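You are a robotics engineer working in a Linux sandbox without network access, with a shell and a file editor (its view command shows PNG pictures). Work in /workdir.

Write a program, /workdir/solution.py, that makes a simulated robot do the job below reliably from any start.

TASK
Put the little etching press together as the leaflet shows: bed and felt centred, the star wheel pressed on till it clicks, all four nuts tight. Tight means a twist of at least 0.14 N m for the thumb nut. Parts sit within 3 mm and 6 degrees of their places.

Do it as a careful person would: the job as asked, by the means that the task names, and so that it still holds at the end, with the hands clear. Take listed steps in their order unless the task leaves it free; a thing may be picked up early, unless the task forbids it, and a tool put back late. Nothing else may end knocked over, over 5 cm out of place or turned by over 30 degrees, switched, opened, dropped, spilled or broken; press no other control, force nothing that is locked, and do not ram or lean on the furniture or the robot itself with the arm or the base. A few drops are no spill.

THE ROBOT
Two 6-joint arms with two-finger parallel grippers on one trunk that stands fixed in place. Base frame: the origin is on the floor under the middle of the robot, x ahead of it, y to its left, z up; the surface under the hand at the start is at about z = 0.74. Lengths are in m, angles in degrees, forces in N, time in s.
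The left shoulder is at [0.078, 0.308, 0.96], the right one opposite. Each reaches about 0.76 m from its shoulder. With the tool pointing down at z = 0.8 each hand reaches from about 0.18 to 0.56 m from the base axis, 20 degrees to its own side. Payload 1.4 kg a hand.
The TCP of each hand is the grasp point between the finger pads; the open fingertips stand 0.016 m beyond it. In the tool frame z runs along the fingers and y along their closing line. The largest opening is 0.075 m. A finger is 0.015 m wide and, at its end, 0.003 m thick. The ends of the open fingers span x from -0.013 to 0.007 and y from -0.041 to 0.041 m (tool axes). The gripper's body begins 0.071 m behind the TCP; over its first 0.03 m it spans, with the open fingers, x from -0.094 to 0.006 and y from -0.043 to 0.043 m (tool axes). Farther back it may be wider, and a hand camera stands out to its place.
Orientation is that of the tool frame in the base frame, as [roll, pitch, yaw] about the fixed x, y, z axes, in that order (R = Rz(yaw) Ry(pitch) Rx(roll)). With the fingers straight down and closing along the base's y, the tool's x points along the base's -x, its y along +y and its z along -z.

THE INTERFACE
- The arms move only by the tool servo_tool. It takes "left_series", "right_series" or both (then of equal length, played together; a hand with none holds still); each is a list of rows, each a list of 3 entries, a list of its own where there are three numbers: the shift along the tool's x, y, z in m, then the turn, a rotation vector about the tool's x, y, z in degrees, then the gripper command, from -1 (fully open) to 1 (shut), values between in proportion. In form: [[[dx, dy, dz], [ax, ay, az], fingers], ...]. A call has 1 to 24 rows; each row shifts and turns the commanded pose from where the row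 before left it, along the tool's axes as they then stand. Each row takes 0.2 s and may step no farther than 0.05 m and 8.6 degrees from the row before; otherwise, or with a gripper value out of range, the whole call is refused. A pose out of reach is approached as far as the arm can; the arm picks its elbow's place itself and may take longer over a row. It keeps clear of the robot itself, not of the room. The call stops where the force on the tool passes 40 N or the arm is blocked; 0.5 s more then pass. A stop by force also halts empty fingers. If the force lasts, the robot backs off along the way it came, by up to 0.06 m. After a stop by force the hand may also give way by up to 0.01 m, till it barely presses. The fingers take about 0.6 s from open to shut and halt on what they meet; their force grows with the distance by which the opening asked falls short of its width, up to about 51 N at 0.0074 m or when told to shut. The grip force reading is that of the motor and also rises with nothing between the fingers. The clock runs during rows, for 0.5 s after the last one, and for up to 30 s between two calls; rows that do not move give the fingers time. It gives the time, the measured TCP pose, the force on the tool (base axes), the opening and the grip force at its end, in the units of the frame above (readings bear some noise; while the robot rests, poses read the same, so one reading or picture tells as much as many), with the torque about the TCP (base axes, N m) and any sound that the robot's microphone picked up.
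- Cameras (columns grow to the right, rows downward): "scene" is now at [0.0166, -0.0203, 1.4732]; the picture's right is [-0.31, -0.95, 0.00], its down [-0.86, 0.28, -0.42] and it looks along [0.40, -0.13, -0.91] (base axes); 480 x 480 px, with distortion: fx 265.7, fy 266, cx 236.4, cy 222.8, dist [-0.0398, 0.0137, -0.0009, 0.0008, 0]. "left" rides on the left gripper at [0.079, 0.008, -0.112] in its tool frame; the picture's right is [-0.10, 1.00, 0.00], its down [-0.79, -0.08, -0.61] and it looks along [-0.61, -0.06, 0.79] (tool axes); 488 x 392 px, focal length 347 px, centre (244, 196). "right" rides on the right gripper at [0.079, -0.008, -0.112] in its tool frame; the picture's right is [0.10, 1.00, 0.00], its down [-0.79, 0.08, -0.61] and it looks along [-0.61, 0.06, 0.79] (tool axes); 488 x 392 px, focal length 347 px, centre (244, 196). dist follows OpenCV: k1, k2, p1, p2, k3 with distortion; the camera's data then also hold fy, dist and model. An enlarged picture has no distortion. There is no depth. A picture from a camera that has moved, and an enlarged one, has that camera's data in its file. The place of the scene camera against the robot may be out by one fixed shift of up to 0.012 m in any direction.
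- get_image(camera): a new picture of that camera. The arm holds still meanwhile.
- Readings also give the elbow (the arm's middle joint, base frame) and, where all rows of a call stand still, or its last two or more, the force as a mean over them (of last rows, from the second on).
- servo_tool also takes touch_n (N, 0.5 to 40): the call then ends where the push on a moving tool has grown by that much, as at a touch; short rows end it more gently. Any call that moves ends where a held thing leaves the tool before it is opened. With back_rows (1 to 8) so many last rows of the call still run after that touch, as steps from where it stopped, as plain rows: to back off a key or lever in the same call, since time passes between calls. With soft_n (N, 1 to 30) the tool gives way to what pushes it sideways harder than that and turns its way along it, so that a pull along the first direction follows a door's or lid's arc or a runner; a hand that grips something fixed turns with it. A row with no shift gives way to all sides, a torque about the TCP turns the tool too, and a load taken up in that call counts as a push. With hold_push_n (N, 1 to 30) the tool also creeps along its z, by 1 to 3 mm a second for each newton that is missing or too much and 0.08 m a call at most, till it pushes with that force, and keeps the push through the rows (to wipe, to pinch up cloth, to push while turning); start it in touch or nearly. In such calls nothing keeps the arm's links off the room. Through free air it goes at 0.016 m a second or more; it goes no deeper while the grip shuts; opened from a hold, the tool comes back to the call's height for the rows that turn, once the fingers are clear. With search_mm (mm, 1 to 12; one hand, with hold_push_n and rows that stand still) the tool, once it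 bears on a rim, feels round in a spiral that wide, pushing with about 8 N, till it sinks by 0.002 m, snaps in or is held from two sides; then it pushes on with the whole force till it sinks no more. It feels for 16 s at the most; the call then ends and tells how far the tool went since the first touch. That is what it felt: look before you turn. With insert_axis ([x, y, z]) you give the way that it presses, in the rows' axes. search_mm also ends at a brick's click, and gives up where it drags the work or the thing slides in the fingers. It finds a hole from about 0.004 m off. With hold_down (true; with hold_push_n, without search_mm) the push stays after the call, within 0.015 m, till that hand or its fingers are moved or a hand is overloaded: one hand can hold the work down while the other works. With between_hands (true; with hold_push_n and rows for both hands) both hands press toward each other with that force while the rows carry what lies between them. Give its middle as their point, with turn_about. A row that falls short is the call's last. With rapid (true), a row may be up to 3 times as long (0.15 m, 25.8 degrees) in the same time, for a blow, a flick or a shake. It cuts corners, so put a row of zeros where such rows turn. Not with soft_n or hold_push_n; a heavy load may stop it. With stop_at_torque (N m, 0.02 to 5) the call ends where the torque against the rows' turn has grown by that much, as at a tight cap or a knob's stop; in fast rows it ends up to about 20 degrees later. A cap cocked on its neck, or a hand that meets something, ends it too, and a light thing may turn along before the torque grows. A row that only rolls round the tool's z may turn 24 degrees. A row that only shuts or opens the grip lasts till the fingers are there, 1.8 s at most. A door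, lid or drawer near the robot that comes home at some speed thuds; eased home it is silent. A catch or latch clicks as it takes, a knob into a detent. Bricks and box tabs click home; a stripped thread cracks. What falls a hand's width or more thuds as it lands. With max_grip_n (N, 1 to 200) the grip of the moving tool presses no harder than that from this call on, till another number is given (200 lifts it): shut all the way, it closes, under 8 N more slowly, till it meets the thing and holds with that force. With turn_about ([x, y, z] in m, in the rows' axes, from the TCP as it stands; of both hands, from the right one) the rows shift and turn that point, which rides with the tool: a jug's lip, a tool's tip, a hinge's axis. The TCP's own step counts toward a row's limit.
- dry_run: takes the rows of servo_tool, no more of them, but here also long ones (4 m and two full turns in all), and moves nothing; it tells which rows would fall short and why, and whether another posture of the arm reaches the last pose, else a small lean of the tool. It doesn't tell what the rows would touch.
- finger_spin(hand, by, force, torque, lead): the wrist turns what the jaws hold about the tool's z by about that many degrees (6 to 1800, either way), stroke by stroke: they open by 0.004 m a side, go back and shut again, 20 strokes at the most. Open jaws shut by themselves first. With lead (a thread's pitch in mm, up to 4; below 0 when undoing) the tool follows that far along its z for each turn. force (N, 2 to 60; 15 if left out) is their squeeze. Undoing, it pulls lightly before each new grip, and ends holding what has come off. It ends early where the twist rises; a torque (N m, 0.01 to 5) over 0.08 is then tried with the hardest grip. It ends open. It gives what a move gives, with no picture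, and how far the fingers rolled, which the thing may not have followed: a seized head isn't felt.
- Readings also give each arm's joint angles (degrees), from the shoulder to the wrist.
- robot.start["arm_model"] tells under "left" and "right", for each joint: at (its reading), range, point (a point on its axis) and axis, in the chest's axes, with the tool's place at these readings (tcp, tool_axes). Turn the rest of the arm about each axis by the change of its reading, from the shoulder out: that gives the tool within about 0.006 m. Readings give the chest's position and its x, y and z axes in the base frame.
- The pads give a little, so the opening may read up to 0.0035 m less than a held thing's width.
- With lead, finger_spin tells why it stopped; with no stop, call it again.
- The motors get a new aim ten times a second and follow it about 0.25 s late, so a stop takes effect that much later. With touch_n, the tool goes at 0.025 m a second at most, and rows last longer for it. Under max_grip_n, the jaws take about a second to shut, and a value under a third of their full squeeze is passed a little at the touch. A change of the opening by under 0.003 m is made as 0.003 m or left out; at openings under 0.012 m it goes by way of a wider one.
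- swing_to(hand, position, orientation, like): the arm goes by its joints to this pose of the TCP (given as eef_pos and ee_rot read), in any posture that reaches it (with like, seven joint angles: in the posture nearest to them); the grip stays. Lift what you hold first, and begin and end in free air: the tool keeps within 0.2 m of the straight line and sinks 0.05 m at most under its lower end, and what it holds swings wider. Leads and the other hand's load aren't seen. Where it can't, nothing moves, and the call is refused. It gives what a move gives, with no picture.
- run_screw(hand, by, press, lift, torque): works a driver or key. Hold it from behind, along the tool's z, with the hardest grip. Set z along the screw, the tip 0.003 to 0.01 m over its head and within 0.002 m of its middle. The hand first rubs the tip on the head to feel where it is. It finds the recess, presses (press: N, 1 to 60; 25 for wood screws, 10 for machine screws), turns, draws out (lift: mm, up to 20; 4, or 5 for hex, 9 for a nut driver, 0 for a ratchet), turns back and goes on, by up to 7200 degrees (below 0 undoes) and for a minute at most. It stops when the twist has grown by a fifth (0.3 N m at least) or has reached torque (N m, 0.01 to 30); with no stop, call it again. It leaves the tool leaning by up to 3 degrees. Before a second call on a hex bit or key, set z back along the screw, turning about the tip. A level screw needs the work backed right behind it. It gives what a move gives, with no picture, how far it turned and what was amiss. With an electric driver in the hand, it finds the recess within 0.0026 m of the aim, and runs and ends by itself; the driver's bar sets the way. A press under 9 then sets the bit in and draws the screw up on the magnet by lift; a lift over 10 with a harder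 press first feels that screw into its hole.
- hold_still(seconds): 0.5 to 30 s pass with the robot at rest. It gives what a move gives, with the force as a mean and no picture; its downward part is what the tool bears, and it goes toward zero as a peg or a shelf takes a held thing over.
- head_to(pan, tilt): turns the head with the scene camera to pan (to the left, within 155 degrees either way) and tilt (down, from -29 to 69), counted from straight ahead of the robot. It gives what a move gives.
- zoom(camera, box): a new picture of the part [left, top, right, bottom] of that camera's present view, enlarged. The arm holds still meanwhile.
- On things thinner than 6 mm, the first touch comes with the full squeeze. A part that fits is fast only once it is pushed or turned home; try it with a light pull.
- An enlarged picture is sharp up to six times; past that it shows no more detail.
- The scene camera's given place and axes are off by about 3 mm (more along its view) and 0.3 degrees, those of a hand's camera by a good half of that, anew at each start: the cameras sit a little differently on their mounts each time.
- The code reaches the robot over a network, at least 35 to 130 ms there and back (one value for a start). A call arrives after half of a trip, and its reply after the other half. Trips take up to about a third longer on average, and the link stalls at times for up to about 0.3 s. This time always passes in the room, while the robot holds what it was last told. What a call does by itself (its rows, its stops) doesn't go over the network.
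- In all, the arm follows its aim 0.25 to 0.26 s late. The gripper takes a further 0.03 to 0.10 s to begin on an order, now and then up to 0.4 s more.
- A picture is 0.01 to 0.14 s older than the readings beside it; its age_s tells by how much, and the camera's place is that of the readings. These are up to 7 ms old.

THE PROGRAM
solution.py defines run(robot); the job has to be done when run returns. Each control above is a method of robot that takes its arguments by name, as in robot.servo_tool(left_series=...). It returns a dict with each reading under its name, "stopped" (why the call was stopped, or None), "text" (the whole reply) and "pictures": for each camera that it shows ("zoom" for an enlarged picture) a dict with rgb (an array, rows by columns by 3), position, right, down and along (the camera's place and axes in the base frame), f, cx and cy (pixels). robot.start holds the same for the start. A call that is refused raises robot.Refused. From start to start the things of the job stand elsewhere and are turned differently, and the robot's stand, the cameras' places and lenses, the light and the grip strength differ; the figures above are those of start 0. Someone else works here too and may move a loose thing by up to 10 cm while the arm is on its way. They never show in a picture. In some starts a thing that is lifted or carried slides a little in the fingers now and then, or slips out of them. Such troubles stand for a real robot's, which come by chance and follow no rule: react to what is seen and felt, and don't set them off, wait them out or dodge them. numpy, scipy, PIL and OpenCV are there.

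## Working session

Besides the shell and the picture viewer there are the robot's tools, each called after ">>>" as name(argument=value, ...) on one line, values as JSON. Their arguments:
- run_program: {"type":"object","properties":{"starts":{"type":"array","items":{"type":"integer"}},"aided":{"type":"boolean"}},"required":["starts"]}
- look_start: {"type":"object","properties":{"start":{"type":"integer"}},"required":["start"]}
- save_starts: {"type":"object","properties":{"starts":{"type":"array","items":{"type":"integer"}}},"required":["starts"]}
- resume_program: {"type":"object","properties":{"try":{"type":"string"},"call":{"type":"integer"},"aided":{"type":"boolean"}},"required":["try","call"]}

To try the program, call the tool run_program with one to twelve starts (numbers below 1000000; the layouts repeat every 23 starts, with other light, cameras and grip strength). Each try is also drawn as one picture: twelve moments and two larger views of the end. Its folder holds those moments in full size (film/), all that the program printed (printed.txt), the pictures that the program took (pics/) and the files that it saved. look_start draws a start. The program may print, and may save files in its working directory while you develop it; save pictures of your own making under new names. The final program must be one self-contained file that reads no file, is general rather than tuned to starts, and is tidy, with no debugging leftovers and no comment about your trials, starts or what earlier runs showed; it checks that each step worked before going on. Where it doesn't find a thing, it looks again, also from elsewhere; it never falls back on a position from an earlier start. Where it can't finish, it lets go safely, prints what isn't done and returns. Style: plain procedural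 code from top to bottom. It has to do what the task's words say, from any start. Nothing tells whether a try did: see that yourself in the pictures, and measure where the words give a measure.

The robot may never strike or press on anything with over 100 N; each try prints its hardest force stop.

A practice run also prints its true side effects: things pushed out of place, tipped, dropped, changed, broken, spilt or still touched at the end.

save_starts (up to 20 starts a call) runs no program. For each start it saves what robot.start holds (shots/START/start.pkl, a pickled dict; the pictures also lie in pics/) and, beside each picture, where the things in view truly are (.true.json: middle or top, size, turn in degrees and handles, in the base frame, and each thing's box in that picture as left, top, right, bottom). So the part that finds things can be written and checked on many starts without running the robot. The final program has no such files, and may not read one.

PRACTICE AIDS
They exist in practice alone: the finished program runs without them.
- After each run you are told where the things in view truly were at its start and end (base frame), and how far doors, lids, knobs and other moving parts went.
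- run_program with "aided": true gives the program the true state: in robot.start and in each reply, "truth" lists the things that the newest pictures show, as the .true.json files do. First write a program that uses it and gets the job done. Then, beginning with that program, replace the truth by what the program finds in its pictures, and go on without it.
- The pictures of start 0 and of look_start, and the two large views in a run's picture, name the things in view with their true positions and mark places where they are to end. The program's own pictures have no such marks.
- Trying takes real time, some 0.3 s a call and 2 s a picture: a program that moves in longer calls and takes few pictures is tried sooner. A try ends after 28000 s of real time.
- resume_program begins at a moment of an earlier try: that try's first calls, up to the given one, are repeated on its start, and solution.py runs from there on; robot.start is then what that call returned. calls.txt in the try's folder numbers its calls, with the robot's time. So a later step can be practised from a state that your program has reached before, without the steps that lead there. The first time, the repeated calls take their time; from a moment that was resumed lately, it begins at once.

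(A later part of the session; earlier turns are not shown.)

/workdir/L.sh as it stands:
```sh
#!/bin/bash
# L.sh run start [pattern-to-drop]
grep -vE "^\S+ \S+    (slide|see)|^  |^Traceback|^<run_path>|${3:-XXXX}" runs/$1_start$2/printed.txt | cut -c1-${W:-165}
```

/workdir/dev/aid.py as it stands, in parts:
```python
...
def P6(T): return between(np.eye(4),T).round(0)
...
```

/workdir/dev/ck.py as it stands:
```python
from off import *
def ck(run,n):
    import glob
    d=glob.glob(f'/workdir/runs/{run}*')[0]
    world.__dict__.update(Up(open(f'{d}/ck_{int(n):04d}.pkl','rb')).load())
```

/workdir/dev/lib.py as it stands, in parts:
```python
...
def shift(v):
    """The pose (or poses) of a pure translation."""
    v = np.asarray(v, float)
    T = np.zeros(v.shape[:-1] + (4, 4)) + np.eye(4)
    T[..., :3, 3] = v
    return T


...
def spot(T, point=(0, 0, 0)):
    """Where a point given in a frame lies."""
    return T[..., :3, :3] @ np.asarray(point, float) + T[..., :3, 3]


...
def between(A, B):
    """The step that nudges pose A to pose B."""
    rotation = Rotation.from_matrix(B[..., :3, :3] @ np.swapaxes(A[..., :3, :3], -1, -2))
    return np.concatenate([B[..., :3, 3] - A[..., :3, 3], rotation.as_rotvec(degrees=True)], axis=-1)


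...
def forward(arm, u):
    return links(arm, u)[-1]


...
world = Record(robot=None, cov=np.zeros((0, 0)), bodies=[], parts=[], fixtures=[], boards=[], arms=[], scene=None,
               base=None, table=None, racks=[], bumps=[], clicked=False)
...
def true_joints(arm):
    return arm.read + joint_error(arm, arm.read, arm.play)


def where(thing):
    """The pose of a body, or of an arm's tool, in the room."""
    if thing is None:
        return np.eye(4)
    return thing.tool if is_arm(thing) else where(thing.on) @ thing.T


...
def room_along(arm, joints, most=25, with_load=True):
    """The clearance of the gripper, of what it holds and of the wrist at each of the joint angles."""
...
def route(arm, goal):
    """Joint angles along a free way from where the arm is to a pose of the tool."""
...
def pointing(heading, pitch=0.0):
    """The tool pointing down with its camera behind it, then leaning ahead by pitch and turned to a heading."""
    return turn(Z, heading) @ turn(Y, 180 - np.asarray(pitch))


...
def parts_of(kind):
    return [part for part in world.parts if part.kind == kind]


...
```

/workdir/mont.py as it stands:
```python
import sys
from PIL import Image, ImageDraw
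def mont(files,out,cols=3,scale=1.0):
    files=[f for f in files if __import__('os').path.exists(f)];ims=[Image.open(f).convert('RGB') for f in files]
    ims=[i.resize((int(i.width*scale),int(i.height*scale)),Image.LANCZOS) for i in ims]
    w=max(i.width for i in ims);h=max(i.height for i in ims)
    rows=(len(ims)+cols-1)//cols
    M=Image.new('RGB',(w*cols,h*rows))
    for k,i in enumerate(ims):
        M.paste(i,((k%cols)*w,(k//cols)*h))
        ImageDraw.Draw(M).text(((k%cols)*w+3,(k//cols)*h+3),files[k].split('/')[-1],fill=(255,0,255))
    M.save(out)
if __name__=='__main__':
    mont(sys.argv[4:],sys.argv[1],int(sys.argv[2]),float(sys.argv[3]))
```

```bash
cd /workdir; cat src/65*.py; sed -n 1,140p src/55*.py
```

```text
# ---------------------------------------------------------------- getting to know the place

# A hand's camera sees best this far above its axis, clear of the fingers.
ABOVE_FINGERS = 13


def parts_of(kind):
    return [part for part in world.parts if part.kind == kind]


def list_parts():
    for kind in LOOKS:
        for _ in SEATS.get(kind, [None]):
            world.parts.append(add_body(np.eye(4), six(1, 1), kind=kind, shape=SHAPES[kind], found=False,
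                                        sought=False, seated=False, number=None, tight=False))
    world.base = world.parts[0]


def overview():
    """A sharp view from the head of all that the arms can reach."""
    return panorama(np.array(list(itertools.product(range(230, 811, 29), range(-640, 621, 30), (740, 860))), float))


def survey():
    """Find the table, the parts and whatever else stands about."""
    world.fixtures, world.red = [], np.zeros((2, 2))
    for part in world.parts:
        part.found = False
    for arm in world.arms:
        park(arm)
    view = world.overview = overview()
    map_table(view)
    search(view, world.parts[:3])
    if not world.base.found:
        raise Trouble('the base is not to be found')
    map_clutter(view, 'white grey black', 25000)
    search(view, world.parts)
    map_clutter(view, 'blue red brown brass grey white black', 5000)
    note_red_mark(view)
    world.racks = [(part.shape, where(part)) for part in world.parts if part.found and part.kind in RACKED]


def note_red_mark(view):
    """Count the red and all visible pixels at the two places where the base's mark may be."""
    T, C = where(world.base), where(view.camera)
    for count, side in zip(world.red, (-1, 1)):
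        points = apply(T, np.array([[x, side * 51, z] for x in range(-24, 25, 3) for z in (5, 6.5, 8)]))
        facing = side * T[:3, 1] @ unit(spot(C) - points[0])
        uv = pixels(view, apply(inverse(C), points)).astype(int)
        seen = in_sight(points, spot(C), screens(world.base, view)) & ((uv >= 0) & (uv < view.size)).all(1)
        count += max(facing - 0.1, 0) * np.array([tinted(view, 'red brown')[uv[seen, 1], uv[seen, 0]].sum(), seen.sum()])


def settle_red_side():
    """Turn the base's frame so that its red mark is on the side of -y; say whether that is certain."""
    votes = 3 * world.red[:, 0] - world.red[:, 1]
    if votes[1] > votes[0]:
        world.base.T, world.red = world.base.T @ turn(Z, 180), world.red[::-1].copy()
    return abs(votes[0] - votes[1]) > 8


def heading_to(arm, point):
    way = point - SHOULDER * [1, arm.side, 1]
    return np.arctan2(way[..., 1], way[..., 0]) / RAD


def vantage(arm, point, distance, aside=0.0, pitch=0.0, room=25):
    """A free pose of the tool whose camera looks at a point, as near as can be to the distance and turn asked."""
    changes = np.array(list(itertools.product((0, 30, 60, 100, 150), range(-60, 61, 15), range(-50, 51, 10))), float)
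    changes = changes[np.argsort(norm(changes * [0.4, 0.6, 1]))]
    tools = pointing(heading_to(arm, point) + aside + changes[:, 1], pitch + changes[:, 2])
    cameras = tools @ arm.camera.T @ turn(X, ABOVE_FINGERS)
    tools = shift(point - (distance + changes[:, :1]) * cameras[:, :3, 2] - spot(cameras)) @ tools
    tools = tools[leeway(arm, tools) > 6][:150]
    free = np.flatnonzero(room_along(arm, solve(arm, tools), room + 1) > room) if len(tools) else []
    if not len(free):
        raise Trouble(f'no place for the {arm.name} hand to look from')
    return tools[free[0]]


def calibrate(arm):
    """Learn an arm's errors by looking at the base and at the parts around it from several sides."""
    good = 0
    for distance, aside, pitch in ((330, 0, 0), (260, 45, 15), (260, -45, -10), (300, 20, 25), (300, -20, 10)):
        travel(arm, vantage(arm, spot(where(world.base), 60 * Z), distance, aside, pitch, 30 if good else 60))
        view = world.view = zoom(arm.camera, np.zeros(2), arm.camera.size)
        if sight(world.base, view):
            good += 1
            note_red_mark(view)
            for part in world.parts[1:]:
                if part.found and try_fit(part, view).amount > 60:
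                    sight(part, view, 0.62)
        if good == 3:
            return
    raise Trouble(f'the {arm.name} hand does not see the base')


def missing():
    return [part for part in world.parts if not part.found]


def review(view):
    """Check that the loose parts in a view are where they are thought to be, and search it for the lost ones."""
    for part in world.parts:
        if part.found and part.on is None:
            whole = edge_samples(part.shape, where(part), view, where(view.camera), []).weights.sum()
            if whole > 30 and not sight(part, view) and part.last.amount > 0.6 * whole and in_view(part, view):
                part.found = False
    search_seats(view)
    search(view, world.parts)
    search(view, world.parts, 0.64, True)


def search_seats(view):
    """Look whether a lost part that is due next has fallen onto its place on the press, or part of the way there."""
    due = [kind for kind in SEATS if open_seats(kind)][:1]
    for part in [part for part in missing() if part.kind in due and world.base.found]:
        spins = turn(Z, np.arange(0, 90, 15) if part.kind == 'wheel' else [0])
        heights = shift(np.arange(0, ENTRY[part.kind] + 3, 6)[:, None] * way_out(part.kind))
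        poses = np.concatenate([where(world.base) @ heights @ SEATS[part.kind][number] @ spin
                                for number in open_seats(part.kind) for spin in spins])
        things, best = screens(part, view), (0.6, None)
        for T in poses:
            taken = any(twin.found and alike(part.kind, where(twin), T, 9, 180) for twin in parts_of(part.kind))
            found = NOTHING if taken else fit(part.shape, T, np.diag(six(2, 3) ** 2), view, things, 1)
            if found.amount > 25 and found.score > best[0]:
                best = max(best, (found.score * np.sqrt(min(1, colour_share(part, found.T, view) / 0.7)), found.T),
                           key=lambda pair: pair[0])
        if best[1] is not None:
            restart(part, best[1], six(2, 3))
            part.found, part.sought = sight(part, view), False


def in_view(part, view):
    uv = pixels(view, apply(inverse(where(view.camera)) @ where(part), part.shape.corners))
    return ((uv > 0) & (uv < view.size)).all() and view.rgb[uv[:, 1].astype(int), uv[:, 0].astype(int)].max(1).all()


def find_missing():
    """Look for newly lost parts: from the head where they last were, then everywhere, then with the hands."""
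    def lost():
        return [part for part in missing() if not part.sought]

    if not lost():
        return
    for arm in world.arms:
        park(arm)
    places = [spot(where(part)) for part in lost() if where(part)[2, 3] > 0]
    if places:
        around = np.array(list(itertools.product(range(-130, 131, 26), range(-130, 131, 26), (TABLE, TABLE + 100))), float)
        review(panorama(np.concatenate([around + place * [1, 1, 0] for place in places])))
    if lost():
        review(overview())
    places += [spot(where(thing)) for thing in [world.base] + world.boards]
    for place, aside in itertools.product(places, (30, -30)):
        for arm in sorted(world.arms, key=lambda arm: -arm.side * place[1]):
            if lost() and not arm.load:
                try:
                    travel(arm, vantage(arm, np.r_[place[:2], TABLE], 300, aside, -10, 40))
                except Trouble:
                    continue
                review(zoom(arm.camera, np.zeros(2), arm.camera.size))
                park(arm)
    for part in missing():
        part.sought = True


def get_ready():
    """Find everything, and learn the errors of both arms."""
    survey()
    for arm in world.arms:
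        use(arm)
        calibrate(arm)
    settle_red_side()
    map_table(world.overview)


# ---------------------------------------------------------------- finding things

# Colours as the logarithms of red over green and of blue over green, with the table's colour as the anchor.
TINTS = dict(green=[(-0.14, -0.14), (-0.14, -0.25)], wood=[(0.15, -0.25), (0.22, -0.33)],
             blue=[(-0.25, 0.3), (-0.15, 0.2)], red=[(1.1, -0.15), (0.85, -0.1)], brown=[(0.47, -0.22)],
             brass=[(0.26, -0.62), (0.4, -0.9), (0.05, -0.55)], grey=[(0, 0.03), (0.03, -0.04)])
TINT_NAMES = list(TINTS) + ['white', 'black']
LOOKS = dict(base='blue', cheek='blue brass', bed='brown', bridge='red', felt='white', guide='white grey',
             drive='grey white', top='black grey', wheel='black grey white red', block='brass', nut='brass')

# The ways that a part may lie: a turn about x, then about y.
RESTS = dict(base=[(0, 0)], cheek=[(0, 0), (90, 0), (0, 90), (180, 0)], bed=[(0, 0), (90, 0)], felt=[(0, 0)],
             wheel=[(0, 0)], drive=[(0, 0)], top=[(0, 0), (90, 0)], guide=[(0, 0)], bridge=[(0, 0), (90, 0)],
             block=[(0, 0), (180, 0), (90, 0), (0, 90)], nut=[(0, 0), (180, 0), (90, 15)])

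# Parts that are laid out on sleepers, and all those that leave sleepers or chocks behind.
RAISED = ('bed', 'felt', 'bridge')
RACKED = RAISED + ('drive', 'top')


def rests(kind):
    return [turn(X, a) @ turn(Y, b) for a, b in RESTS[kind]]


def tints(view):
    """The name (as an index) of each pixel's colour."""
    light = np.log(view.smooth + 4)
    colour = np.stack([light[..., 0] - light[..., 1], light[..., 2] - light[..., 1], light.mean(2)], -1)
    greenish = (colour[..., 0] < -0.07) & (colour[..., 1] < -0.04)
    if greenish.mean() > 0.03:
        colour -= np.median(colour[greenish], axis=0) - [-0.14, -0.14, 0]
    else:
        colour[..., 2] -= np.median(colour[..., 2])
    index = np.argmin([np.min([(colour[..., 0] - a) ** 2 + (colour[..., 1] - b) ** 2 for a, b in samples], axis=0)
                       for samples in TINTS.values()], axis=0)
    name = TINT_NAMES.index
    index[(index == name('grey')) & (colour[..., 2] > 0.2)] = name('white')
    index[(index == name('grey')) & (colour[..., 2] < -0.5)] = name('black')
    index[(index == name('wood')) & (view.smooth[..., 1] > 228)] = name('brass')
    return index


def tinted(view, names):
    if not hasattr(view, 'tints'):
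        view.tints = tints(view)
    return np.isin(view.tints, [TINT_NAMES.index(name) for name in names.split()]).astype(np.uint8)


def on_plane(view, uv, height):
    """The points at a height that pixels show."""
    C = where(view.camera)
    rays = np.c_[(np.atleast_2d(uv) - view.centre) / view.f, np.ones(len(np.atleast_2d(uv)))] @ C[:3, :3].T
    return spot(C) + rays * (height - C[2, 3]) / np.minimum(rays[:, 2:], -0.05)


def floors():
    """The level tops that things may lie on, the lowest first: half their sizes, their poses and their heights."""
    tops = [(board.shape.high[:2], where(board), TABLE + BOARD) for board in world.boards]
    if world.base.found:
        tops.append((np.array([104.5, 50.2]), where(world.base), TABLE + FEET + 12))
    return tops + [(part.shape.high[:2], where(part), spot(where(part))[2] + part.shape.high[2])
                   for part in world.parts if part.seated and part.kind in ('bed', 'felt')]


def ground(points):
    """The height of the table, board or press under each point."""
    heights = np.full(points.shape[:-1], TABLE)
    for half, T, height in floors():
        heights[(np.abs(apply(inverse(T), points)[..., :2]) < half).all(-1)] = height
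    return heights


def floor_seen(view, uv):
    """The height of the floor that something small at a pixel lies on."""
    return max([TABLE] + [height for _, _, height in floors() if ground(on_plane(view, uv, height + 7))[0] >= height])


def inside_table(points):
    """How far points are inside the table's rim."""
    return -(points[..., :2] @ world.table[:, :2].T + world.table[:, 2]).max(-1)


def grounded(shape, T):
    """The pose T let down (or lifted) until the shape touches the table or a board."""
    points = apply(T, shape.probes)
    return shift(-(points[..., 2] - ground(points)).min(-1)[..., None] * Z) @ T


def silhouette(solids, T, view, low=(0, 0), size=None, scale=1.0):
    """The mask of convex solids at T in a view, or in a scaled cut of it."""
    mask = np.zeros((view.size if size is None else size)[::-1], np.uint8)
    M = inverse(where(view.camera)) @ T
    for corners in solids:
        uv = ((pixels(view, apply(M, corners)) - low) * scale - 0.5).clip(-4000, 8000)
        cv2.fillConvexPoly(mask, cv2.convexHull((uv * 8).astype(np.int32)), 1, shift=3)
    return mask


def blobs(mask, least):
    """The boxes (corner, size) and areas of the mask's patches of at least so many pixels."""
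    count, labels, stats, _ = cv2.connectedComponentsWithStats(mask)
    return [(stats[i, :2], stats[i, 2:4], labels == i) for i in range(1, count) if stats[i, 4] >= least]


def guesses(kind, view, mask, corner, size):
    """Ratings and poses in which a part's outline matches the mask within a box: a few for each way to lie."""
    shape = SHAPES[kind]
    middle = (shape.low + shape.high) / 2
    ways = rests(kind) + [turn(X, a) for a in (25, 50) if kind == 'nut']
    yaws = turn(Z, np.arange(0, 360, 10))
    poses = np.concatenate([yaws @ way for way in ways]) @ shift(-middle)
    floor = floor_seen(view, corner + size / 2)
    for _ in range(2):
        centres = spot(poses, middle)
        places = on_plane(view, np.tile(corner + size / 2, (len(poses), 1)), np.maximum(centres[:, 2:], floor + 2))
        poses = grounded(shape, shift(places - centres) @ poses)
    uv = pixels(view, apply(inverse(where(view.camera)) @ poses, shape.corners))
    half = np.abs(uv - corner - size / 2).max() + 6
    scale = min(1.0, 36 / half)
    low, span = corner + size / 2 - half, np.full(2, int(2 * half * scale))
    pad = np.ceil(np.maximum(size - 0.7 * np.ptp(uv, axis=1).min(0), 12) * scale / 2).astype(int)
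    cut = cv2.warpAffine(cv2.blur(mask.astype(np.float32), (int(1 / scale) | 1,) * 2),
                         np.c_[np.eye(2) * scale, pad - (low - 0.5) * scale - 0.5], tuple((span + 2 * pad).tolist()))
    chosen = []
    for group in poses.reshape(len(ways), -1, 4, 4):
        rated = []
        for T in group:
            inside = silhouette(shape.solids, T, view, low, span, scale).astype(np.float32)
            band = cv2.dilate(inside, np.ones((5, 5))) - inside
            match = cv2.matchTemplate(cut, inside / (inside.sum() + 1) - 0.8 * band / (band.sum() + 1), cv2.TM_CCORR)
            _, rating, _, at = cv2.minMaxLoc(match)
            there = on_plane(view, corner + size / 2 + (at - pad) / scale, spot(T, middle)[2])[0]
            rated.append((rating, shift(there - spot(T, middle)) @ T))
        kept = []
        for rating, T in sorted(rated, key=lambda pair: -pair[0])[:16]:
            if len(kept) < 3 and not any(alike(kind, T, B, 6, 14) for _, B in kept):
                kept.append((rating, grounded(shape, T)))
        chosen += kept
```

```bash
cd /workdir; ls runs/033_start12/pics | sed -n '1,6p;300,306p'; cat runs/033_start12/pics/$(ls runs/033_start12/pics | grep json | sed -n 300p) | head -c 700; echo; W=150 ./L.sh 033 12 'stroke|arrive|measure|STOP|TEXT|press |checkpoint|register|together' | awk '{n=substr($1,2)+0; if (n>430 && n<790) print}' | cut -d' ' -f1,3- | head -60; tail -12 runs/033_start13/printed.txt | cut -c1-220
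```

```text
000_left.json
000_left.png
000_right.json
000_right.png
000_scene.json
000_scene.png
1397_zoom.png
139_zoom.json
139_zoom.png
1401_zoom.json
1401_zoom.png
1404_zoom.json
1404_zoom.png
{"position": [0.2607, -0.0051, 1.0105], "right": [0.0882, 0.9935, 0.0712], "down": [0.6892, -0.1125, 0.7159], "along": [0.7192, -0.014, -0.6947], "f": 710.7, "cx": 233.8, "cy": 258.9, "age_s": 0.022}
[432 release 0 [('wheel', array([-1.2,  0.4, -0.3, -0.1,  0. , -1.2]))] 
[443 grip felt right True cost 10.2 open 53.8 hold [ -57.    0.   15. -180.    0.    0.] lean 0 
[455 line_up miss [ -0.1  -0.2 -48.4  -0.1   0.2  -0.1] 
[459 lower True drop 4.0 miss [ 1.1 -0.3 -3.4  0.2  0.4  0. ] 
[463 release 0 [('wheel', array([-1.2,  0.4, -0.2, -0.1,  0. , -1.2]))] 
[473 grip top right True cost 2.9 open 29.4 hold [  0.   5.  11. 116. 116. -21.] lean 21 
[484 line_up miss [  0.2   0.4 -41.8   0.1   0.    0.3] 
[487 lower False drop 6.0 miss [ -0.9   0.8 -37.6   0.3   0.    0.5] 
[495 line_up miss [ -0.2   0.5 -43.1   0.    0.    0.1] 
[498 lower False drop 6.0 miss [ -0.8   0.2 -37.5   0.2   0.    0.4] 
[510 line_up miss [  0.3  -0.2 -42.8   0.1   0.    0.1] 
[513 lower False drop 6.0 miss [ -1.1   0.3 -37.3   0.8   0.    0.7] 
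[520 line_up miss [  0.3  -1.2 -42.5   0.2   0.   -0.1] 
[524 lower True drop 6.0 miss [-0.5  0.1 -6.   0.4  0.   0.4] 
[529 release 0 [('wheel', array([-1.2,  0.4, -0.3, -0.1,  0. , -1.2]))] 
[542 grip block left True cost 2.0 open 22.1 hold [ -2.   0.  13.   0. 180.   0.] lean 3 
[551 put_down [384. 484. 754.   0.   0.   0.] 
[551 set_aside True block cpu6
[560 grip block left True cost 1.9 open 22.1 hold [ -4.   0.  16.   0. 170.  -0.] lean 10 
[572 line_up miss [  0.1   0.1 -20.1  -0.1   0.2  -0.1] 
[576 lower True drop 0.0 miss [-0.8 -0.1  0.7  0.   1.  -0.2] 
[580 release 0 [('block', array([-0.7, -0.4, -0.1,  0.5, -0.8, -0.2]))] 
[590 grip block left True cost 2.4 open 21.8 hold [   5.    0.   16. -177.   -0.   31.] lean 18 
[601 line_up miss [  0.4   0.4 -22.1  -0.2  -0.2   0.1] 
[604 lower False drop 3.0 miss [  0.7   0.1 -18.1  -0.4  -0.3   0.3] 
[612 line_up miss [ -0.3   0.1 -23.5  -0.   -0.    0.2] 
[615 lower False drop 3.0 miss [  0.    0.9 -18.1   0.2   0.2   0.2] 
[630 line_up miss [  0.4   0.  -22.3  -0.2   0.1   0.2] 
[633 lower False drop 3.0 miss [  0.6   0.2 -18.5  -0.1   0.5   0.1] 
[641 line_up miss [ -0.1  -1.8 -22.9   0.   -0.1  -0. ] 
[644 lower False drop 3.0 miss [  1.3  -1.6 -18.3   0.1  -0.5   0. ] 
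[652 line_up miss [  0.4   1.1 -23.5   0.2   0.2   0.2] 
[655 lower False drop 3.0 miss [  0.3   1.8 -18.5   0.2   0.4   0.1] 
[662 line_up miss [ -0.9  -0.  -22.    0.1  -0.3   0.2] 
[665 lower False drop 3.0 miss [  0.2  -0.2 -18.7  -0.5  -0.3   0.4] 
[674 line_up miss [  1.4  -0.5 -21.8  -0.   -0.1   0.1] 
[677 lower False drop 3.0 miss [  2.1  -1.6 -18.2  -0.1  -0.3   0.1] 
[684 line_up miss [ -0.8   1.3 -24.   -0.1  -0.1   0.3] 
[690 lower True drop 3.0 miss [-1.9 -0.2 -2.1 -0.4  0.9 -0.6] 
[694 release 1 [('block', array([-1.6, -0.3, -0.3, -0.1, -0.7, -0.4]))] 
[706 grip bridge left True cost 8.3 open 14.8 hold [-15.   0.  14.   0. 170.  -0.] lean 11 
[717 line_up miss [ -0.3   0.5 -20.9  -0.    0.2   0.1] 
[720 lower False drop 0.0 miss [  0.4  -0.1 -19.3  -0.7   0.3   0.2] 
[727 line_up miss [  0.4  -0.3 -20.9  -0.5  -0.1  -0.1] 
[733 lower True drop 0.0 miss [ 0.7 -0.6  0.4 -0.1 -0.3 -0.3] 
[737 release 0 [('block', array([-1.7, -0.2, -0.3, -0.1, -0.7, -0.4]))] 
[746 grip bridge left True cost 15.5 open 14.8 hold [ -1.   0.  14.   0. 180.   0.] lean 12 
[756 put_down [408.  88. 754.   0.   0. -30.] 
[756 set_aside True bridge cpu5
[765 grip bridge left True cost 13.4 open 14.8 hold [-17.   0.  16.   0. 160.  -0.] lean 21 
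[777 line_up miss [ -0.6  -0.2 -21.7  -0.1   0.1  -0. ] 
[781 lower True drop 0.0 miss [-0.2 -0.2 -1.1  0.1  0.  -0.3] 
[785 release 1 [('block', array([-1.7, -0.2, -0.3, -0.1, -0.7, -0.4]))] 
[3287 t8781]    see left bridge True 0.83 n118 s0.4 [-0.   0.   0.1  0.   0.  -0. ] 
[3287 t8781]    see left drive False 0.68 n25 s0.4 [ 0.2  0.1 -0.4 -0.  -0.2 -0. ] 
[3287 t8781]    see left nut True 0.84 n189 s0.3 [-0.1  0.   0.1 -0.1 -0.  -0.3] 
[3287 t8781] measure True nut miss [-0.2 -0.3 -1.9  1.1 -0.1  0. ] in hand  
[3288 t8783]    slide left miss [ 0.7 -0.4  1.  -0.   0.1 -0.1] F [-3.3  2.3 -1.9]
[3288 t8783] checkpoint trouble?
[3289 t8785]   STOP servo_tool stopped in row 3 (left hand): the force on the tool passed its limit at 58 N (the readings are from after the stop)
[3289 t8785]   TEXT servo_tool stops so far: 1, the hardest at 58 N
[3290 t8791]   TEXT servo_tool stops so far: 1, the hardest at 58 N
[3291 t8795]   TEXT servo_tool stops so far: 1, the hardest at 58 N
[3291 t8795] checkpoint end
[3291 t8795] END [('cheek', array([-0. , -0.2,  1.2])), ('cheek', array([-0.2,  0.6,  1.7])), ('bed', array([-1.4,  0.3,  1.8])), ('bridge', array([-2.1, -1.5,  3.3])), ('bridge', array([-2.3, -1.5,  2.9])), ('felt', arr
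```

```bash
cd /workdir/dev; cat > t1.py <<'E'
from ck import *
ck('033_start13',3288)
arm=world.arms[0];print(P6(arm.tool),true_joints(arm),arm.opening,arm.fingers,'aim',between(forward(arm,arm.read),arm.aim))
print('base',P6(where(world.base)),[ (p.kind,P6(where(p))) for p in parts_of('nut')])
print('err',arm.error)
print('room',room_along(arm,true_joints(arm)[None]))
goal = shift([200, 500 * arm.side, 1010]) @ pointing(40 * arm.side, 10)
J=route(arm,goal);print(room_along(arm,J));print(spot(forward(arm,J[:5])))
print('other',P6(world.arms[1].tool))
ck('033_start13',3291)
for w in world.wrench[-5:]: print(w[0],w[1],w[2][0])
E
python3 t1.py; cd ..; python3 mont.py /tmp/a.png 2 1.0 $(ls runs/033_start13/v_32*.jpg | tail -2) runs/033_start13/film/11_*.png runs/033_start12/film/11_*.png
```

```text
[355. -34. 936. -20. 169.   2.] [-46.91  41.95  56.3   77.05  -8.59 -60.24] 31.8 0.1413333333333333 aim [14.45 14.43 89.29  0.36  1.24  0.36]
base [397.  -6. 744.   0.   0. -16.] [('nut', array([413., -50., 894.,  -0.,   0.,  71.])), ('nut', array([382.,  39., 895.,   0.,   1.,  96.])), ('nut', array([438.,  24., 893.,  -0.,   0.,  29.])), ('nut', array([360., -34., 896.,  -1.,   0., -28.]))]
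err [[ 0.01  0.63 -0.28  0.    0.09  3.27]
 [ 0.    0.03  0.13 -0.22 -1.46 -0.  ]
 [-0.09 -0.02 -0.02 -0.01 -0.04 -0.04]
 [ 0.    0.   -0.   -0.01  0.01 -0.03]]
room [14.]
[25. 25. 25. 25. 25. 25. 25. 25. 25. 25. 25. 25. 25. 25. 25. 25. 25. 25. 25. 25. 25. 25. 25. 25. 25. 25. 25. 25. 25. 25. 25. 25. 25. 25. 25. 25. 25. 25. 25. 25.]
[[355.31 -34.61 950.58]
 [355.07 -34.35 965.55]
 [366.9  -15.59 969.09]
 [377.63   3.58 972.57]
 [387.23  23.08 975.97]]
other [ 196. -499. 1014.   59.  161.   -6.]
3286 False (array([-44.06,  52.04,  22.98, 100.61,  -7.79, -61.09]), array([-46.84,  41.21,  63.29,  70.31,  -8.59, -63.17]), array([-4.1,  4. , -0.6]), array([-0.05,  0.06, -0.04]))
3288 False (array([-44.06,  53.83,   1.75, 120.06,  -7.79, -61.09]), array([-46.88,  41.24,  56.58,  77.03,  -8.62, -63.52]), array([-3.3,  2.3, -1.9]), array([-0.05,  0.01, -0.05]))
3289 True (array([-48.14,  35.73,  70.35,  66.67, -10.74, -63.94]), array([-48.14,  35.73,  70.35,  66.67, -10.74, -63.94]), array([ 0.4, -0.2,  6.7]), array([-0.11, -0.08,  0.04]))
3290 False (array([ 14.51,  11.07,  82.21,  77.81,  -2.71, -18.25]), array([ 14.32,  11.94,  81.18,  78.65,  -4.05, -19.18]), array([3.3, 1.3, 1.6]), array([ 0.02, -0.02,  0.07]))
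3291 False (array([ 54.26,  -5.88, 102.22,  73.69,   2.35,  10.76]), array([ 54.18,  -4.95, 100.28,  75.98,   0.87,  10.26]), array([1.2, 2.3, 1.7]), array([0.  , 0.06, 0.08]))
```

View /tmp/a.png

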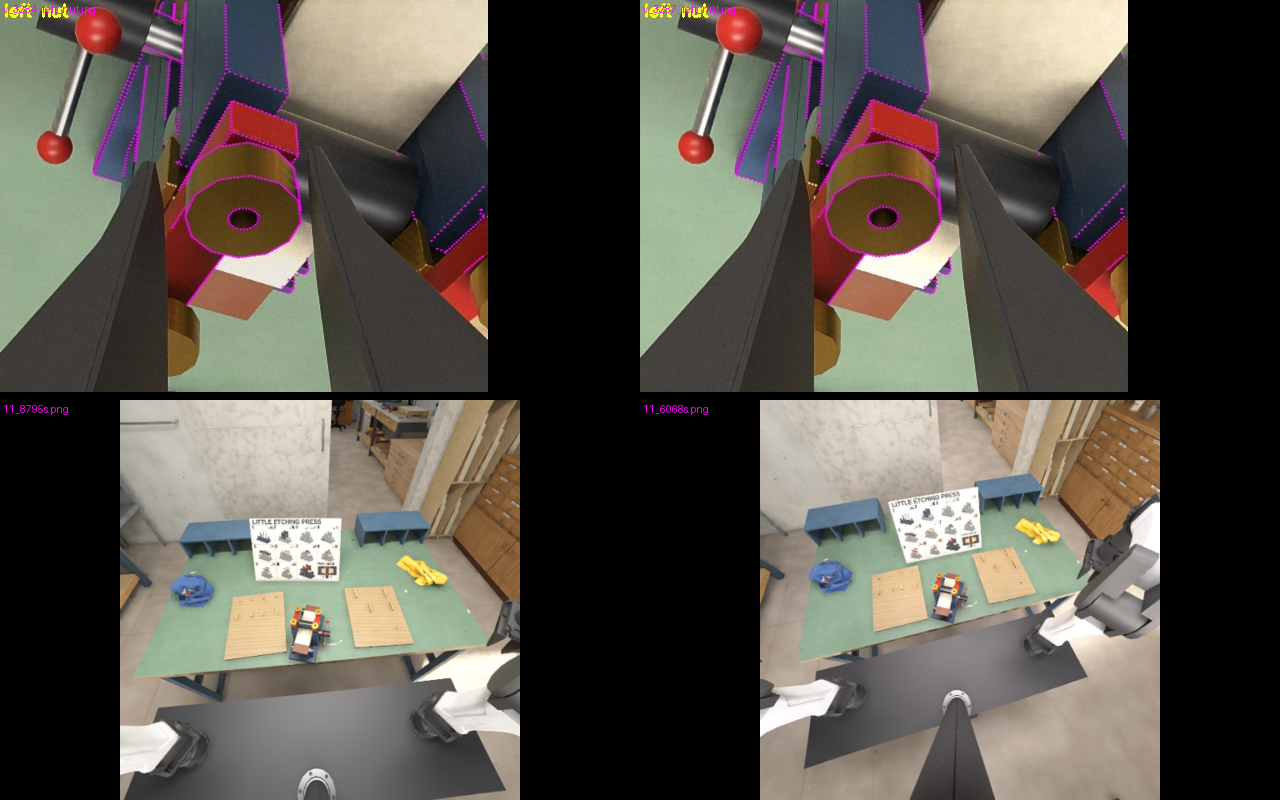

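```bash
cd /workdir; cat ed.py; cat src/80*.py; sed -n 140,339p src/55*.py
```

```text
import glob
def path(f): return glob.glob(f'/workdir/src/{f}*')[0] if f[0].isdigit() else f
def sub(f,a,b,n=1):
    f=path(f);s=open(f).read();assert s.count(a)>=1,(f,a);open(f,'w').write(s.replace(a,b) if n==0 else s.replace(a,b,n))
def cut(f,a,b,new):
    f=path(f);s=open(f).read();i=s.index(a);j=s.index(b,i) if b else len(s);open(f,'w').write(s[:i]+new+s[j:])


# ---------------------------------------------------------------- moving the base

CARRY_HEIGHT = 24


def flat(T):
    """The pose of the base on the table that is nearest to T."""
    return shift([*spot(T)[:2], TABLE + FEET]) @ turn(Z, yaw_of(T))


def straight_path(goal):
    here = flat(where(world.base))
    step = between(here, goal)
    return nudge(here, step * np.linspace(0, 1, int(max(norm(step[:3]) / 8, abs(step[5]) / 3)) + 3)[:, None])


def blockers(poses, wheel=False):
    """The loose parts that lie in the way of the base, with its wheel if asked, at any of these poses."""
    return [part for part in loose_parts() if base_room(poses, [(part.shape, where(part))], wheel).min() < 8]


def post_picks(arm, corner, path):
    """The best ways for an arm to hold a post all along a path of the base."""
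    options, found = handles(), []
    some = np.flatnonzero(options.corners == corner)
    tools = path[:, None] @ options.poses[some]
    costs = options.costs[some] + reach_cost(arm, tools, [(CARRY_HEIGHT + 8) * Z]).max(0)
    things = obstacles(arm, [world.base])
    things = things[:-5] + things[-1:]
    for i in cheapest(costs, 12):
        hold, width = options.poses[some[i]], options.widths[some[i]]
        passes = np.concatenate([tools[[0, -1], i], lifted(tools[:, i], CARRY_HEIGHT)])
        if clearance(gripper_shape(round(width + 10)), passes, things).min() > 8:
            found.append(Record(arm=arm, hold=hold, square=hold, width=width, span=width, cost=costs[i]))
    return found


def hands_apart(left, right, path):
    """The least distance between the two arms while they carry the base along a path."""
    room = 30.0
    for B in path[[0, len(path) // 2, -1]]:
        first, second = ([(gripper_shape(round(pick.width + 10)), B @ pick.hold)] + limbs(pick.arm, solve(pick.arm, B @ pick.hold))
                         for pick in (left, right))
        room = min([room] + [clearance(shape, T[None], second, 30)[0] for shape, T in first])
    return room


def carry_picks(path):
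    """The grasps with which both hands carry the base along a path; or None."""
    pairs = [(left, right) for corner in range(4) for left, right in
             itertools.product(post_picks(world.arms[0], corner, path), post_picks(world.arms[1], 3 - corner, path))]
    for left, right in sorted(pairs, key=lambda pair: pair[0].cost + pair[1].cost)[:40]:
        if hands_apart(left, right, path) > 25:
            return [left, right]


def together(arms, holds, path, loaded=True):
    """Move the hands that hold the base along a path of it; unless they are to stay loaded, they end up slack."""
    aims, fade = [], np.linspace(1, 0, len(path))[1:, None]
    for arm, hold in zip(arms, holds):
        tools = nudge(path[1:] @ hold, fade * between(path[0] @ hold, arm.tool))
        lead = between(forward(arm, arm.read), arm.aim) * (1 + 0 * fade if loaded else fade)
        poses = nudge(aims_for(arm, solve(arm, tools)), lead)
        aims.append((arm, np.concatenate([poses, poses[-1:]])))
    return servo(aims)


def find_base(arm):
    """Look where the base has got to on the table."""
    base, expected = world.base, flat(where(world.base))
    restart(base, expected, six((6, 0.3), (0.05, 4)))
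    base.found = True
    if not look(arm.camera, [base]) or base.last.score < 0.66:
        for arm in world.arms:
            park(arm)
        base.found = False
        around = np.array(list(itertools.product(range(-200, 201, 25), range(-200, 201, 25), (0, 150))))
        search(panorama(spot(expected) + around), [base])
        if not base.found:
            raise Trouble('the base is not where it was left')
        base.T = nearest_twin('base', base.T, expected)
    look(world.scene, [base])


def haul(picks, path):
    """Carry the base along a path with two hands, or pull it with one."""
    arms = [pick.arm for pick in picks]
    try:
        if all(grip(world.base, pick) for pick in picks):
            holds = [inverse(path[0]) @ arm.tool for arm in arms]
            high = lifted(path, CARRY_HEIGHT if len(arms) == 2 else 8)
            together(arms, holds, nudge(path[0], between(path[0], high[0]) * np.linspace(0, 1, 8)[:, None]))
            together(arms, holds, high[[0] * 5])
            if not together(arms, holds, high):
                together(arms, holds, high[[-1] * 4])
            there = flat(arms[0].tool @ inverse(holds[0]))
            if norm(between(there, path[-1])[:2]) < 15:
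                there = path[-1]
            together(arms, holds, nudge(there, between(path[0], high[0]) * np.linspace(1, 0.15, 12)[:, None]), False)
    finally:
        holding = [arm for arm in arms if arm.load]
        for arm in holding:
            let_go(arm, None)
        for arm in holding:
            withdraw(arm)
    find_base(arms[-1])


def pull_nearer():
    """Pull the base some way by one post, to where both hands can take it; False if there is no such way."""
    here, options = flat(where(world.base)), []
    fixed = [(body.shape, body.T) for body in world.boards + world.fixtures]
    for corner, length in itertools.product(range(4), (50, 90)):
        path = straight_path(here @ shift(length * unit([(corner // 2 - 0.5) * 168, (corner % 2 - 0.5) * 73, 0])))
        gain = spot(here)[0] - spot(path[-1])[0]
        if gain > 10 and stands_safely(path[-1], 10) and base_room(path[2:], fixed, False).min() > 6:
            cost = min(carry_costs(path[-1:])[0, 0], 60) - gain / 20
            options += [(cost + pick.cost, pick, path) for arm in world.arms for pick in post_picks(arm, corner, path)]
    if options:
        _, pick, path = min(options, key=lambda option: option[0])
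        clear_and_haul([pick], path, path[2:])
    return bool(options)


def clear_and_haul(picks, path, swept):
    """Move the base along a path, unless a part that lies where it sweeps has to be set aside first."""
    for part in blockers(swept):
        return get_at(part, [(FOOTPRINTS[1], T) for T in path], path[-1])
    haul(picks, path)


def move_base(goals):
    """Move the base to the first of these poses that it can be carried to, or else nearer; False if it stays."""
    for goal in goals:
        path = straight_path(goal)
        picks = carry_picks(path)
        if picks:
            clear_and_haul(picks, path, np.concatenate([lifted(path, CARRY_HEIGHT - 4), path[-1:]]))
            return True
    return pull_nearer()


def place_base():
    """Bring the base to where the arms can best work on it."""
    places = stances()
    costs = job_costs(places)
    for _ in range(10):
        find_missing()
        goals = better_stances(places, costs)
        if not len(goals) or not move_base(goals):
            return
        chosen += kept
    chosen.sort(key=lambda pair: -pair[0])
    return [pair for pair in chosen if pair[0] > max(0.3, chosen[0][0] - 0.2)]


def twins(kind, A, B):
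    """The poses that look the same as A; round parts are spun to come as near as they can to B."""
    if kind in ('guide', 'top', 'drive', 'nut'):
        flips = np.array([A] if kind in ('drive', 'nut') else [A, A @ turn(Z, 180)])
        spins = flips[:, None] @ (turn(Z, np.arange(0, 360, 30)) if kind == 'nut' else turn(Y, np.arange(0, 360, 2)))
        fits = (spins[..., :3, :3] * B[:3, :3]).sum((-1, -2))
        return spins[np.arange(len(flips)), fits.argmax(1)]
    turns = turn(Z, [0, 90, 180, 270] if kind == 'wheel' else [0, 180])
    if kind in ('bed', 'felt', 'bridge'):
        turns = np.concatenate([turns, turns @ turn(X, 180)])
    return A @ turns


def nearest_twin(kind, A, B):
    options = twins(kind, A, B)
    return options[(options[:, :3, :3] * B[:3, :3]).sum((1, 2)).argmax()]


def alike(kind, A, B, mm, degrees):
    miss = between(nearest_twin(kind, A, B), B)
    return norm(miss[:3]) < mm and norm(miss[3:]) < degrees


def colour_share(part, T, view):
    """How much of the visible outline of a part at T has the part's colours."""
    uv = pixels(view, apply(inverse(where(view.camera)) @ T, part.shape.corners))
    low, high = uv.min(0).clip(0, view.size - 1).astype(int), uv.max(0).clip(1, view.size).astype(int)
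    size = np.maximum(high - low, 1)
    inside = silhouette(part.shape.solids, T, view, low, size)
    for shape, B, _ in screens(part, view)[len(world.boards):]:
        if not in_sight(apply(T, part.shape.probes), spot(where(view.camera)), [(shape, B, 1.0)]).all():
            inside &= 1 - silhouette(shape.solids, B, view, low, size)
    mask = tinted(view, LOOKS[part.kind])[low[1]:low[1] + size[1], low[0]:low[0] + size[0]]
    return (mask & inside).sum() / (inside.sum() + 1)


def lying(kind, T):
    """The nearest pose in which a part lies flat, and how many degrees that is away."""
    if kind in ('guide', 'top', 'drive') and abs(T[2, 1]) < 0.7:
        ups = [T[:3, :3].T @ unit(Z - T[:3, 1] * T[2, 1])]
    else:
        ups = [A[:3, :3].T @ Z for rest in rests(kind) for A in twins(kind, rest, T)]
    tilt = min((swing(T[:3, :3] @ up, Z) for up in ups), key=norm)
    return grounded(SHAPES[kind], nudge(T, np.r_[0, 0, 0, tilt])), norm(tilt)


def identify(part, view, poses):
    """The best fit of a part from these poses; it lies flat unless a tilt fits clearly better."""
    best = Record(quality=0.0)
    things = screens(part, view)
    raised_by = SLEEPER / 2 * (part.kind in RAISED)
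    for flat in (True, False):
        for T in [T for T in poses if not flat or lying(part.kind, T)[1] < 1][:8 if part.shape.radius < 45 else 3]:
            depth = np.r_[unit(spot(T) - spot(where(view.camera))), 0, 0, 0]
            H = depth @ sway(view.camera, spot(T))
            sigmas = six((2, 1 + raised_by), (0.5, 5)) if flat else six((2, 3), (12, 6))
            cov = np.outer(depth, depth) * (H @ world.cov @ H) + np.diag(sigmas ** 2)
            found = fit(part.shape, shift(raised_by * Z) @ T, cov, view, things, 2)
            if found.score and found.score > best.quality:
                share = min(1, colour_share(part, found.T, view) / 0.8)
                found.quality, found.flat = (found.score - 0.04 * (not flat)) * np.sqrt(share), flat
                best = max(best, found, key=lambda f: f.quality)
        if best.quality > 0.76:
            break
    return best


def register(part, view, found):
    """Take a part to lie where it was found."""
    eye, T = spot(where(view.camera)), found.T
    raised_by = SLEEPER / 2 * (part.kind in RAISED)
    for _ in range(2):
        resting = lying(part.kind, T)[0] if found.flat else grounded(part.shape, T)
        way = spot(T) - eye
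        T = shift(way * (resting[2, 3] + raised_by - T[2, 3]) / way[2]) @ T
    restart(part, T, six(2, 1.5))
    part.found, part.sought = True, False
    again = try_fit(part, view)
    restart(part, T, six((30, 0.3 + raised_by if found.flat else 3), 10))
    if again.score:
        learn(part, view, again)
    if found.flat:
        assume(part, lying(part.kind, part.T)[0], six(1e3, (0.05 if part is world.base else 0.3, 1e3)))


def unexplained(view, names, in_front=False):
    """The pixels of these colours that no known thing accounts for; with in_front, parts of other colours do not."""
    mask = tinted(view, names)
    known = [(part.shape.solids, where(part)) for part in world.parts
             if part.found and not (in_front and set(names.split()).isdisjoint(LOOKS[part.kind].split()))]
    for solids, T in known + [([thing.footprint], np.eye(4)) for thing in world.fixtures]:
        if (apply(inverse(where(view.camera)) @ T, np.concatenate(solids))[:, 2] > 10).all():
            mask &= 1 - cv2.dilate(silhouette(solids, T, view), np.ones((3, 3), np.uint8))
    return mask


def leads(view, kinds, in_front):
    """For each patch of the colours of these kinds and each kind, the guesses; the most promising come first."""
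    mask = unexplained(view, LOOKS[kinds[0]], in_front)
    result = []
    for corner, size, patch in blobs(opened(cv2.morphologyEx(mask, cv2.MORPH_CLOSE, np.ones((3, 3))), 3), 60):
        place = on_plane(view, corner + size / 2, TABLE + 10)[0]
        per_mm = view.f / norm(place - spot(where(view.camera)))
        for kind in kinds:
            extent = np.sort(SHAPES[kind].high - SHAPES[kind].low) * per_mm
            big_enough = patch.sum() > (0.08 if kind == 'wheel' else 0.2) * extent[1:].prod()
            if big_enough and size.max() < extent[2] * 3 + 60 * per_mm and inside_table(place) > -12:
                result.append((kind, guesses(kind, view, mask, corner, size)))
    return sorted((lead for lead in result if lead[1]), key=lambda lead: -lead[1][0][0])


def search(view, parts, least=0.58, in_front=False):
    """Find as many as possible of these parts in a view."""
    for colours in dict.fromkeys(LOOKS.values()):
        wanted = [part for part in parts if not part.found and LOOKS[part.kind] == colours]
        while wanted:
            examples, finds = {part.kind: part for part in wanted}, []
            for kind, rated in leads(view, list(examples), in_front):
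                if len(examples) > 1 or sum(found.quality > 0.7 for _, found in finds) < len(wanted):
                    finds.append((kind, identify(examples[kind], view, [T for _, T in rated])))
            for kind, found in sorted(finds, key=lambda pair: -pair[1].quality):
                free = [part for part in wanted if part.kind == kind and not part.found]
                if free and found.quality > least and not any(
                        part.found and norm(spot(where(part)) - spot(found.T)) < 14 for part in wanted):
                    register(free[0], view, found)
            wanted = [part for part in wanted if not part.found] if any(part.found for part in wanted) else []


def mosaic(tiles, f=1200):
    """One view made of enlarged views from the same place, matched in brightness."""
    spans = np.array([[-tile.centre * f / tile.f, (tile.size - tile.centre) * f / tile.f] for tile in tiles])
    low = np.floor(spans[:, 0].min(0))
    rgb = np.zeros((*np.ceil(spans[:, 1].max(0) - low).astype(int)[::-1], 3), np.uint8)
    for tile, (a, b) in zip(tiles, spans - low):
        i, j = np.ceil(a + 2).astype(int), np.floor(b - 2).astype(int)
        M = np.c_[np.eye(2) * f / tile.f, a - i + 0.5 * f / tile.f - 0.5]
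        new = cv2.warpAffine(tile.rgb, M, tuple((j - i).tolist()), flags=cv2.INTER_CUBIC).astype(np.float32)
        old = rgb[i[1]:j[1], i[0]:j[0]]
        shared = (old.min(2) > 20) & (old.max(2) < 240) & (new.max(2) < 240)
        gain = np.median(old[shared] / np.maximum(new[shared], 1)) if shared.sum() > 200 else 1
        old[:] = (new * gain).clip(0, 255)
    return make_view(tiles[0].camera, rgb, f, -low)


def panorama(points):
    """A sharp view from the head of all the area that the points span."""
    camera = world.scene
    uv = plain_pixels(camera, points).clip(0, camera.size - 1)
    cells = np.unique(((uv - uv.min(0)) // 88).astype(int), axis=0) * 88 + uv.min(0)
    cells = cells[np.argsort(norm(cells + 44 - uv.mean(0)))]
    return mosaic([zoom(camera, corner - 4, corner + 92) for corner in cells])


def hull_on_plane(view, patch, height):
    contours = cv2.findContours(patch.astype(np.uint8), cv2.RETR_EXTERNAL, cv2.CHAIN_APPROX_SIMPLE)[0]
    corners = cv2.approxPolyDP(cv2.convexHull(np.concatenate(contours)), 1.5, True)[:, 0] + 0.5
    return on_plane(view, corners, height)


def opened(mask, size):
    return cv2.morphologyEx(mask, cv2.MORPH_OPEN, np.ones((size, size), np.uint8))


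def map_table(view):
    """Find the table's rim and the boards on it."""
    top = sum(patch for _, _, patch in blobs(opened(tinted(view, 'green'), 7), 30000))
    world.rim = hull_on_plane(view, top, TABLE)
    world.table = ConvexHull(world.rim[:, :2]).equations
    world.boards = []
    for _, _, patch in blobs(opened(tinted(view, 'wood'), 7), 20000):
        centre, sides, yaw = cv2.minAreaRect(hull_on_plane(view, patch, TABLE + BOARD)[:, :2].astype(np.float32))
        if inside_table(np.array(centre)) > min(sides) / 2 > 40:
            T, tries = shift([*centre, TABLE]) @ turn(Z, yaw), []
            for a, b in np.round(np.array(sides) / 10) * 5 + list(itertools.product((0, -5, 5), repeat=2)):
                shape = make_shape([box(-a, a, -b, b, 0, BOARD)], 4)
                found = fit(shape, T, np.diag(six((4, 1), (0.05, 1)) ** 2), view, screens(None, view))
                tries.append((found.score, Record(shape=shape, T=found.T if found.score > 0.35 else T, on=None)))
            board = max(tries, key=lambda pair: pair[0])[1]
            board.T = shift([*spot(board.T)[:2], TABLE]) @ turn(Z, np.arctan2(board.T[1, 0], board.T[0, 0]) / RAD)
            world.boards.append(board)


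def map_clutter(view, names, least):
    """Take all large things of these colours that stand on the table, and are no parts, as obstacles."""
    mask = unexplained(view, names) & cv2.erode(silhouette([world.rim], np.eye(4), view), np.ones((21, 21)))
    for shape, T, _ in screens(None, view)[-8:]:
        mask &= 1 - cv2.dilate(silhouette(shape.solids, T, view), np.ones((41, 41)))
    for board in world.boards:
        mask &= 1 - silhouette(board.shape.solids, where(board), view)
    for _, _, patch in blobs(opened(cv2.morphologyEx(mask, cv2.MORPH_CLOSE, np.ones((5, 5))), 11), 4000):
        rim = hull_on_plane(view, patch, TABLE)
        area = cv2.contourArea(rim[:, :2].astype(np.float32))
        if area > least and inside_table(rim).max() > 80:
            shape = make_shape([prism(rim[:, :2], TABLE, TABLE + min(0.004 * area, 280))], 50)
            world.fixtures.append(Record(shape=shape, T=np.eye(4), on=None, found=True, footprint=rim))
```

```bash
cd /workdir; grep -h "TEXT" runs/03[13]_*/printed.txt | sed -E 's/^\[[0-9]+ t[0-9]+\] +TEXT //; s/[0-9.]+/N/g' | cut -c1-200 | sort | uniq -c | sort -rn | head -30; grep -h "STOP" runs/0[23]*/printed.txt | sed -E 's/^\[[0-9]+ t[0-9]+\] +STOP //; s/[0-9.]+/N/g; s/left hand|right hand/H/' | grep -v "^\[" | cut -c1-220 | sort | uniq -c | sort -rn | head -20; grep -h "heard" runs/033*/printed.txt | cut -c1-200
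```

```text
    905 servo_tool stops so far: N, the hardest at N N
     11 servo_tool right hand out of reach, approached as far as the arm can: row N (row N: joint N at its end (N is at the shoulder); short by N m and N degrees)
      6 servo_tool left hand out of reach, approached as far as the arm can: row N (row N: joint N at its end (N is at the shoulder); short by N m and N degrees)
      5 servo_tool heard: snap
      4 servo_tool the right tool went since the first touch: [-N, N, N]
      3 servo_tool right hand out of reach, approached as far as the arm can: row N (row N: the arm would meet the robot's body; short by N m and N degrees)
      3 servo_tool left hand out of reach, approached as far as the arm can: row N (row N: the arm can't take that pose from this posture; short by N m and N degrees)
      2 servo_tool heard: thud
      1 servo_tool the left tool went since the first touch: [N, N, -N]
      1 servo_tool the left tool went since the first touch: [-N, -N, -N]
    229 servo_tool stopped in row N (H): touch
     13 servo_tool stopped in row N (H): the held thing left the tool
      7 servo_tool stopped in row N (H): it sank and bears again, or is held from two sides
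      3 servo_tool stopped in row N (H): the force on the tool passed its limit at N N (the readings are from after the stop)
      1 servo_tool stopped in row N (H): the held thing left the tool; the commanded pose is now the measured one
      1 servo_tool stopped in row N (H): the force on the tool passed its limit at N N (the readings are from after the stop); the commanded pose is now the measured one
      1 servo_tool stopped in row N (H): the force on the tool changed by as much as was asked; the commanded pose now lies on the row's line, as far along as the tool got
[357 t649]   TEXT servo_tool heard: thud
[409 t728]   TEXT servo_tool heard: snap
[386 t740]   TEXT servo_tool heard: snap
[446 t834]   TEXT servo_tool heard: snap
[334 t631]   TEXT servo_tool heard: snap
[956 t1615]   TEXT servo_tool heard: thud
[377 t704]   TEXT servo_tool heard: snap
```

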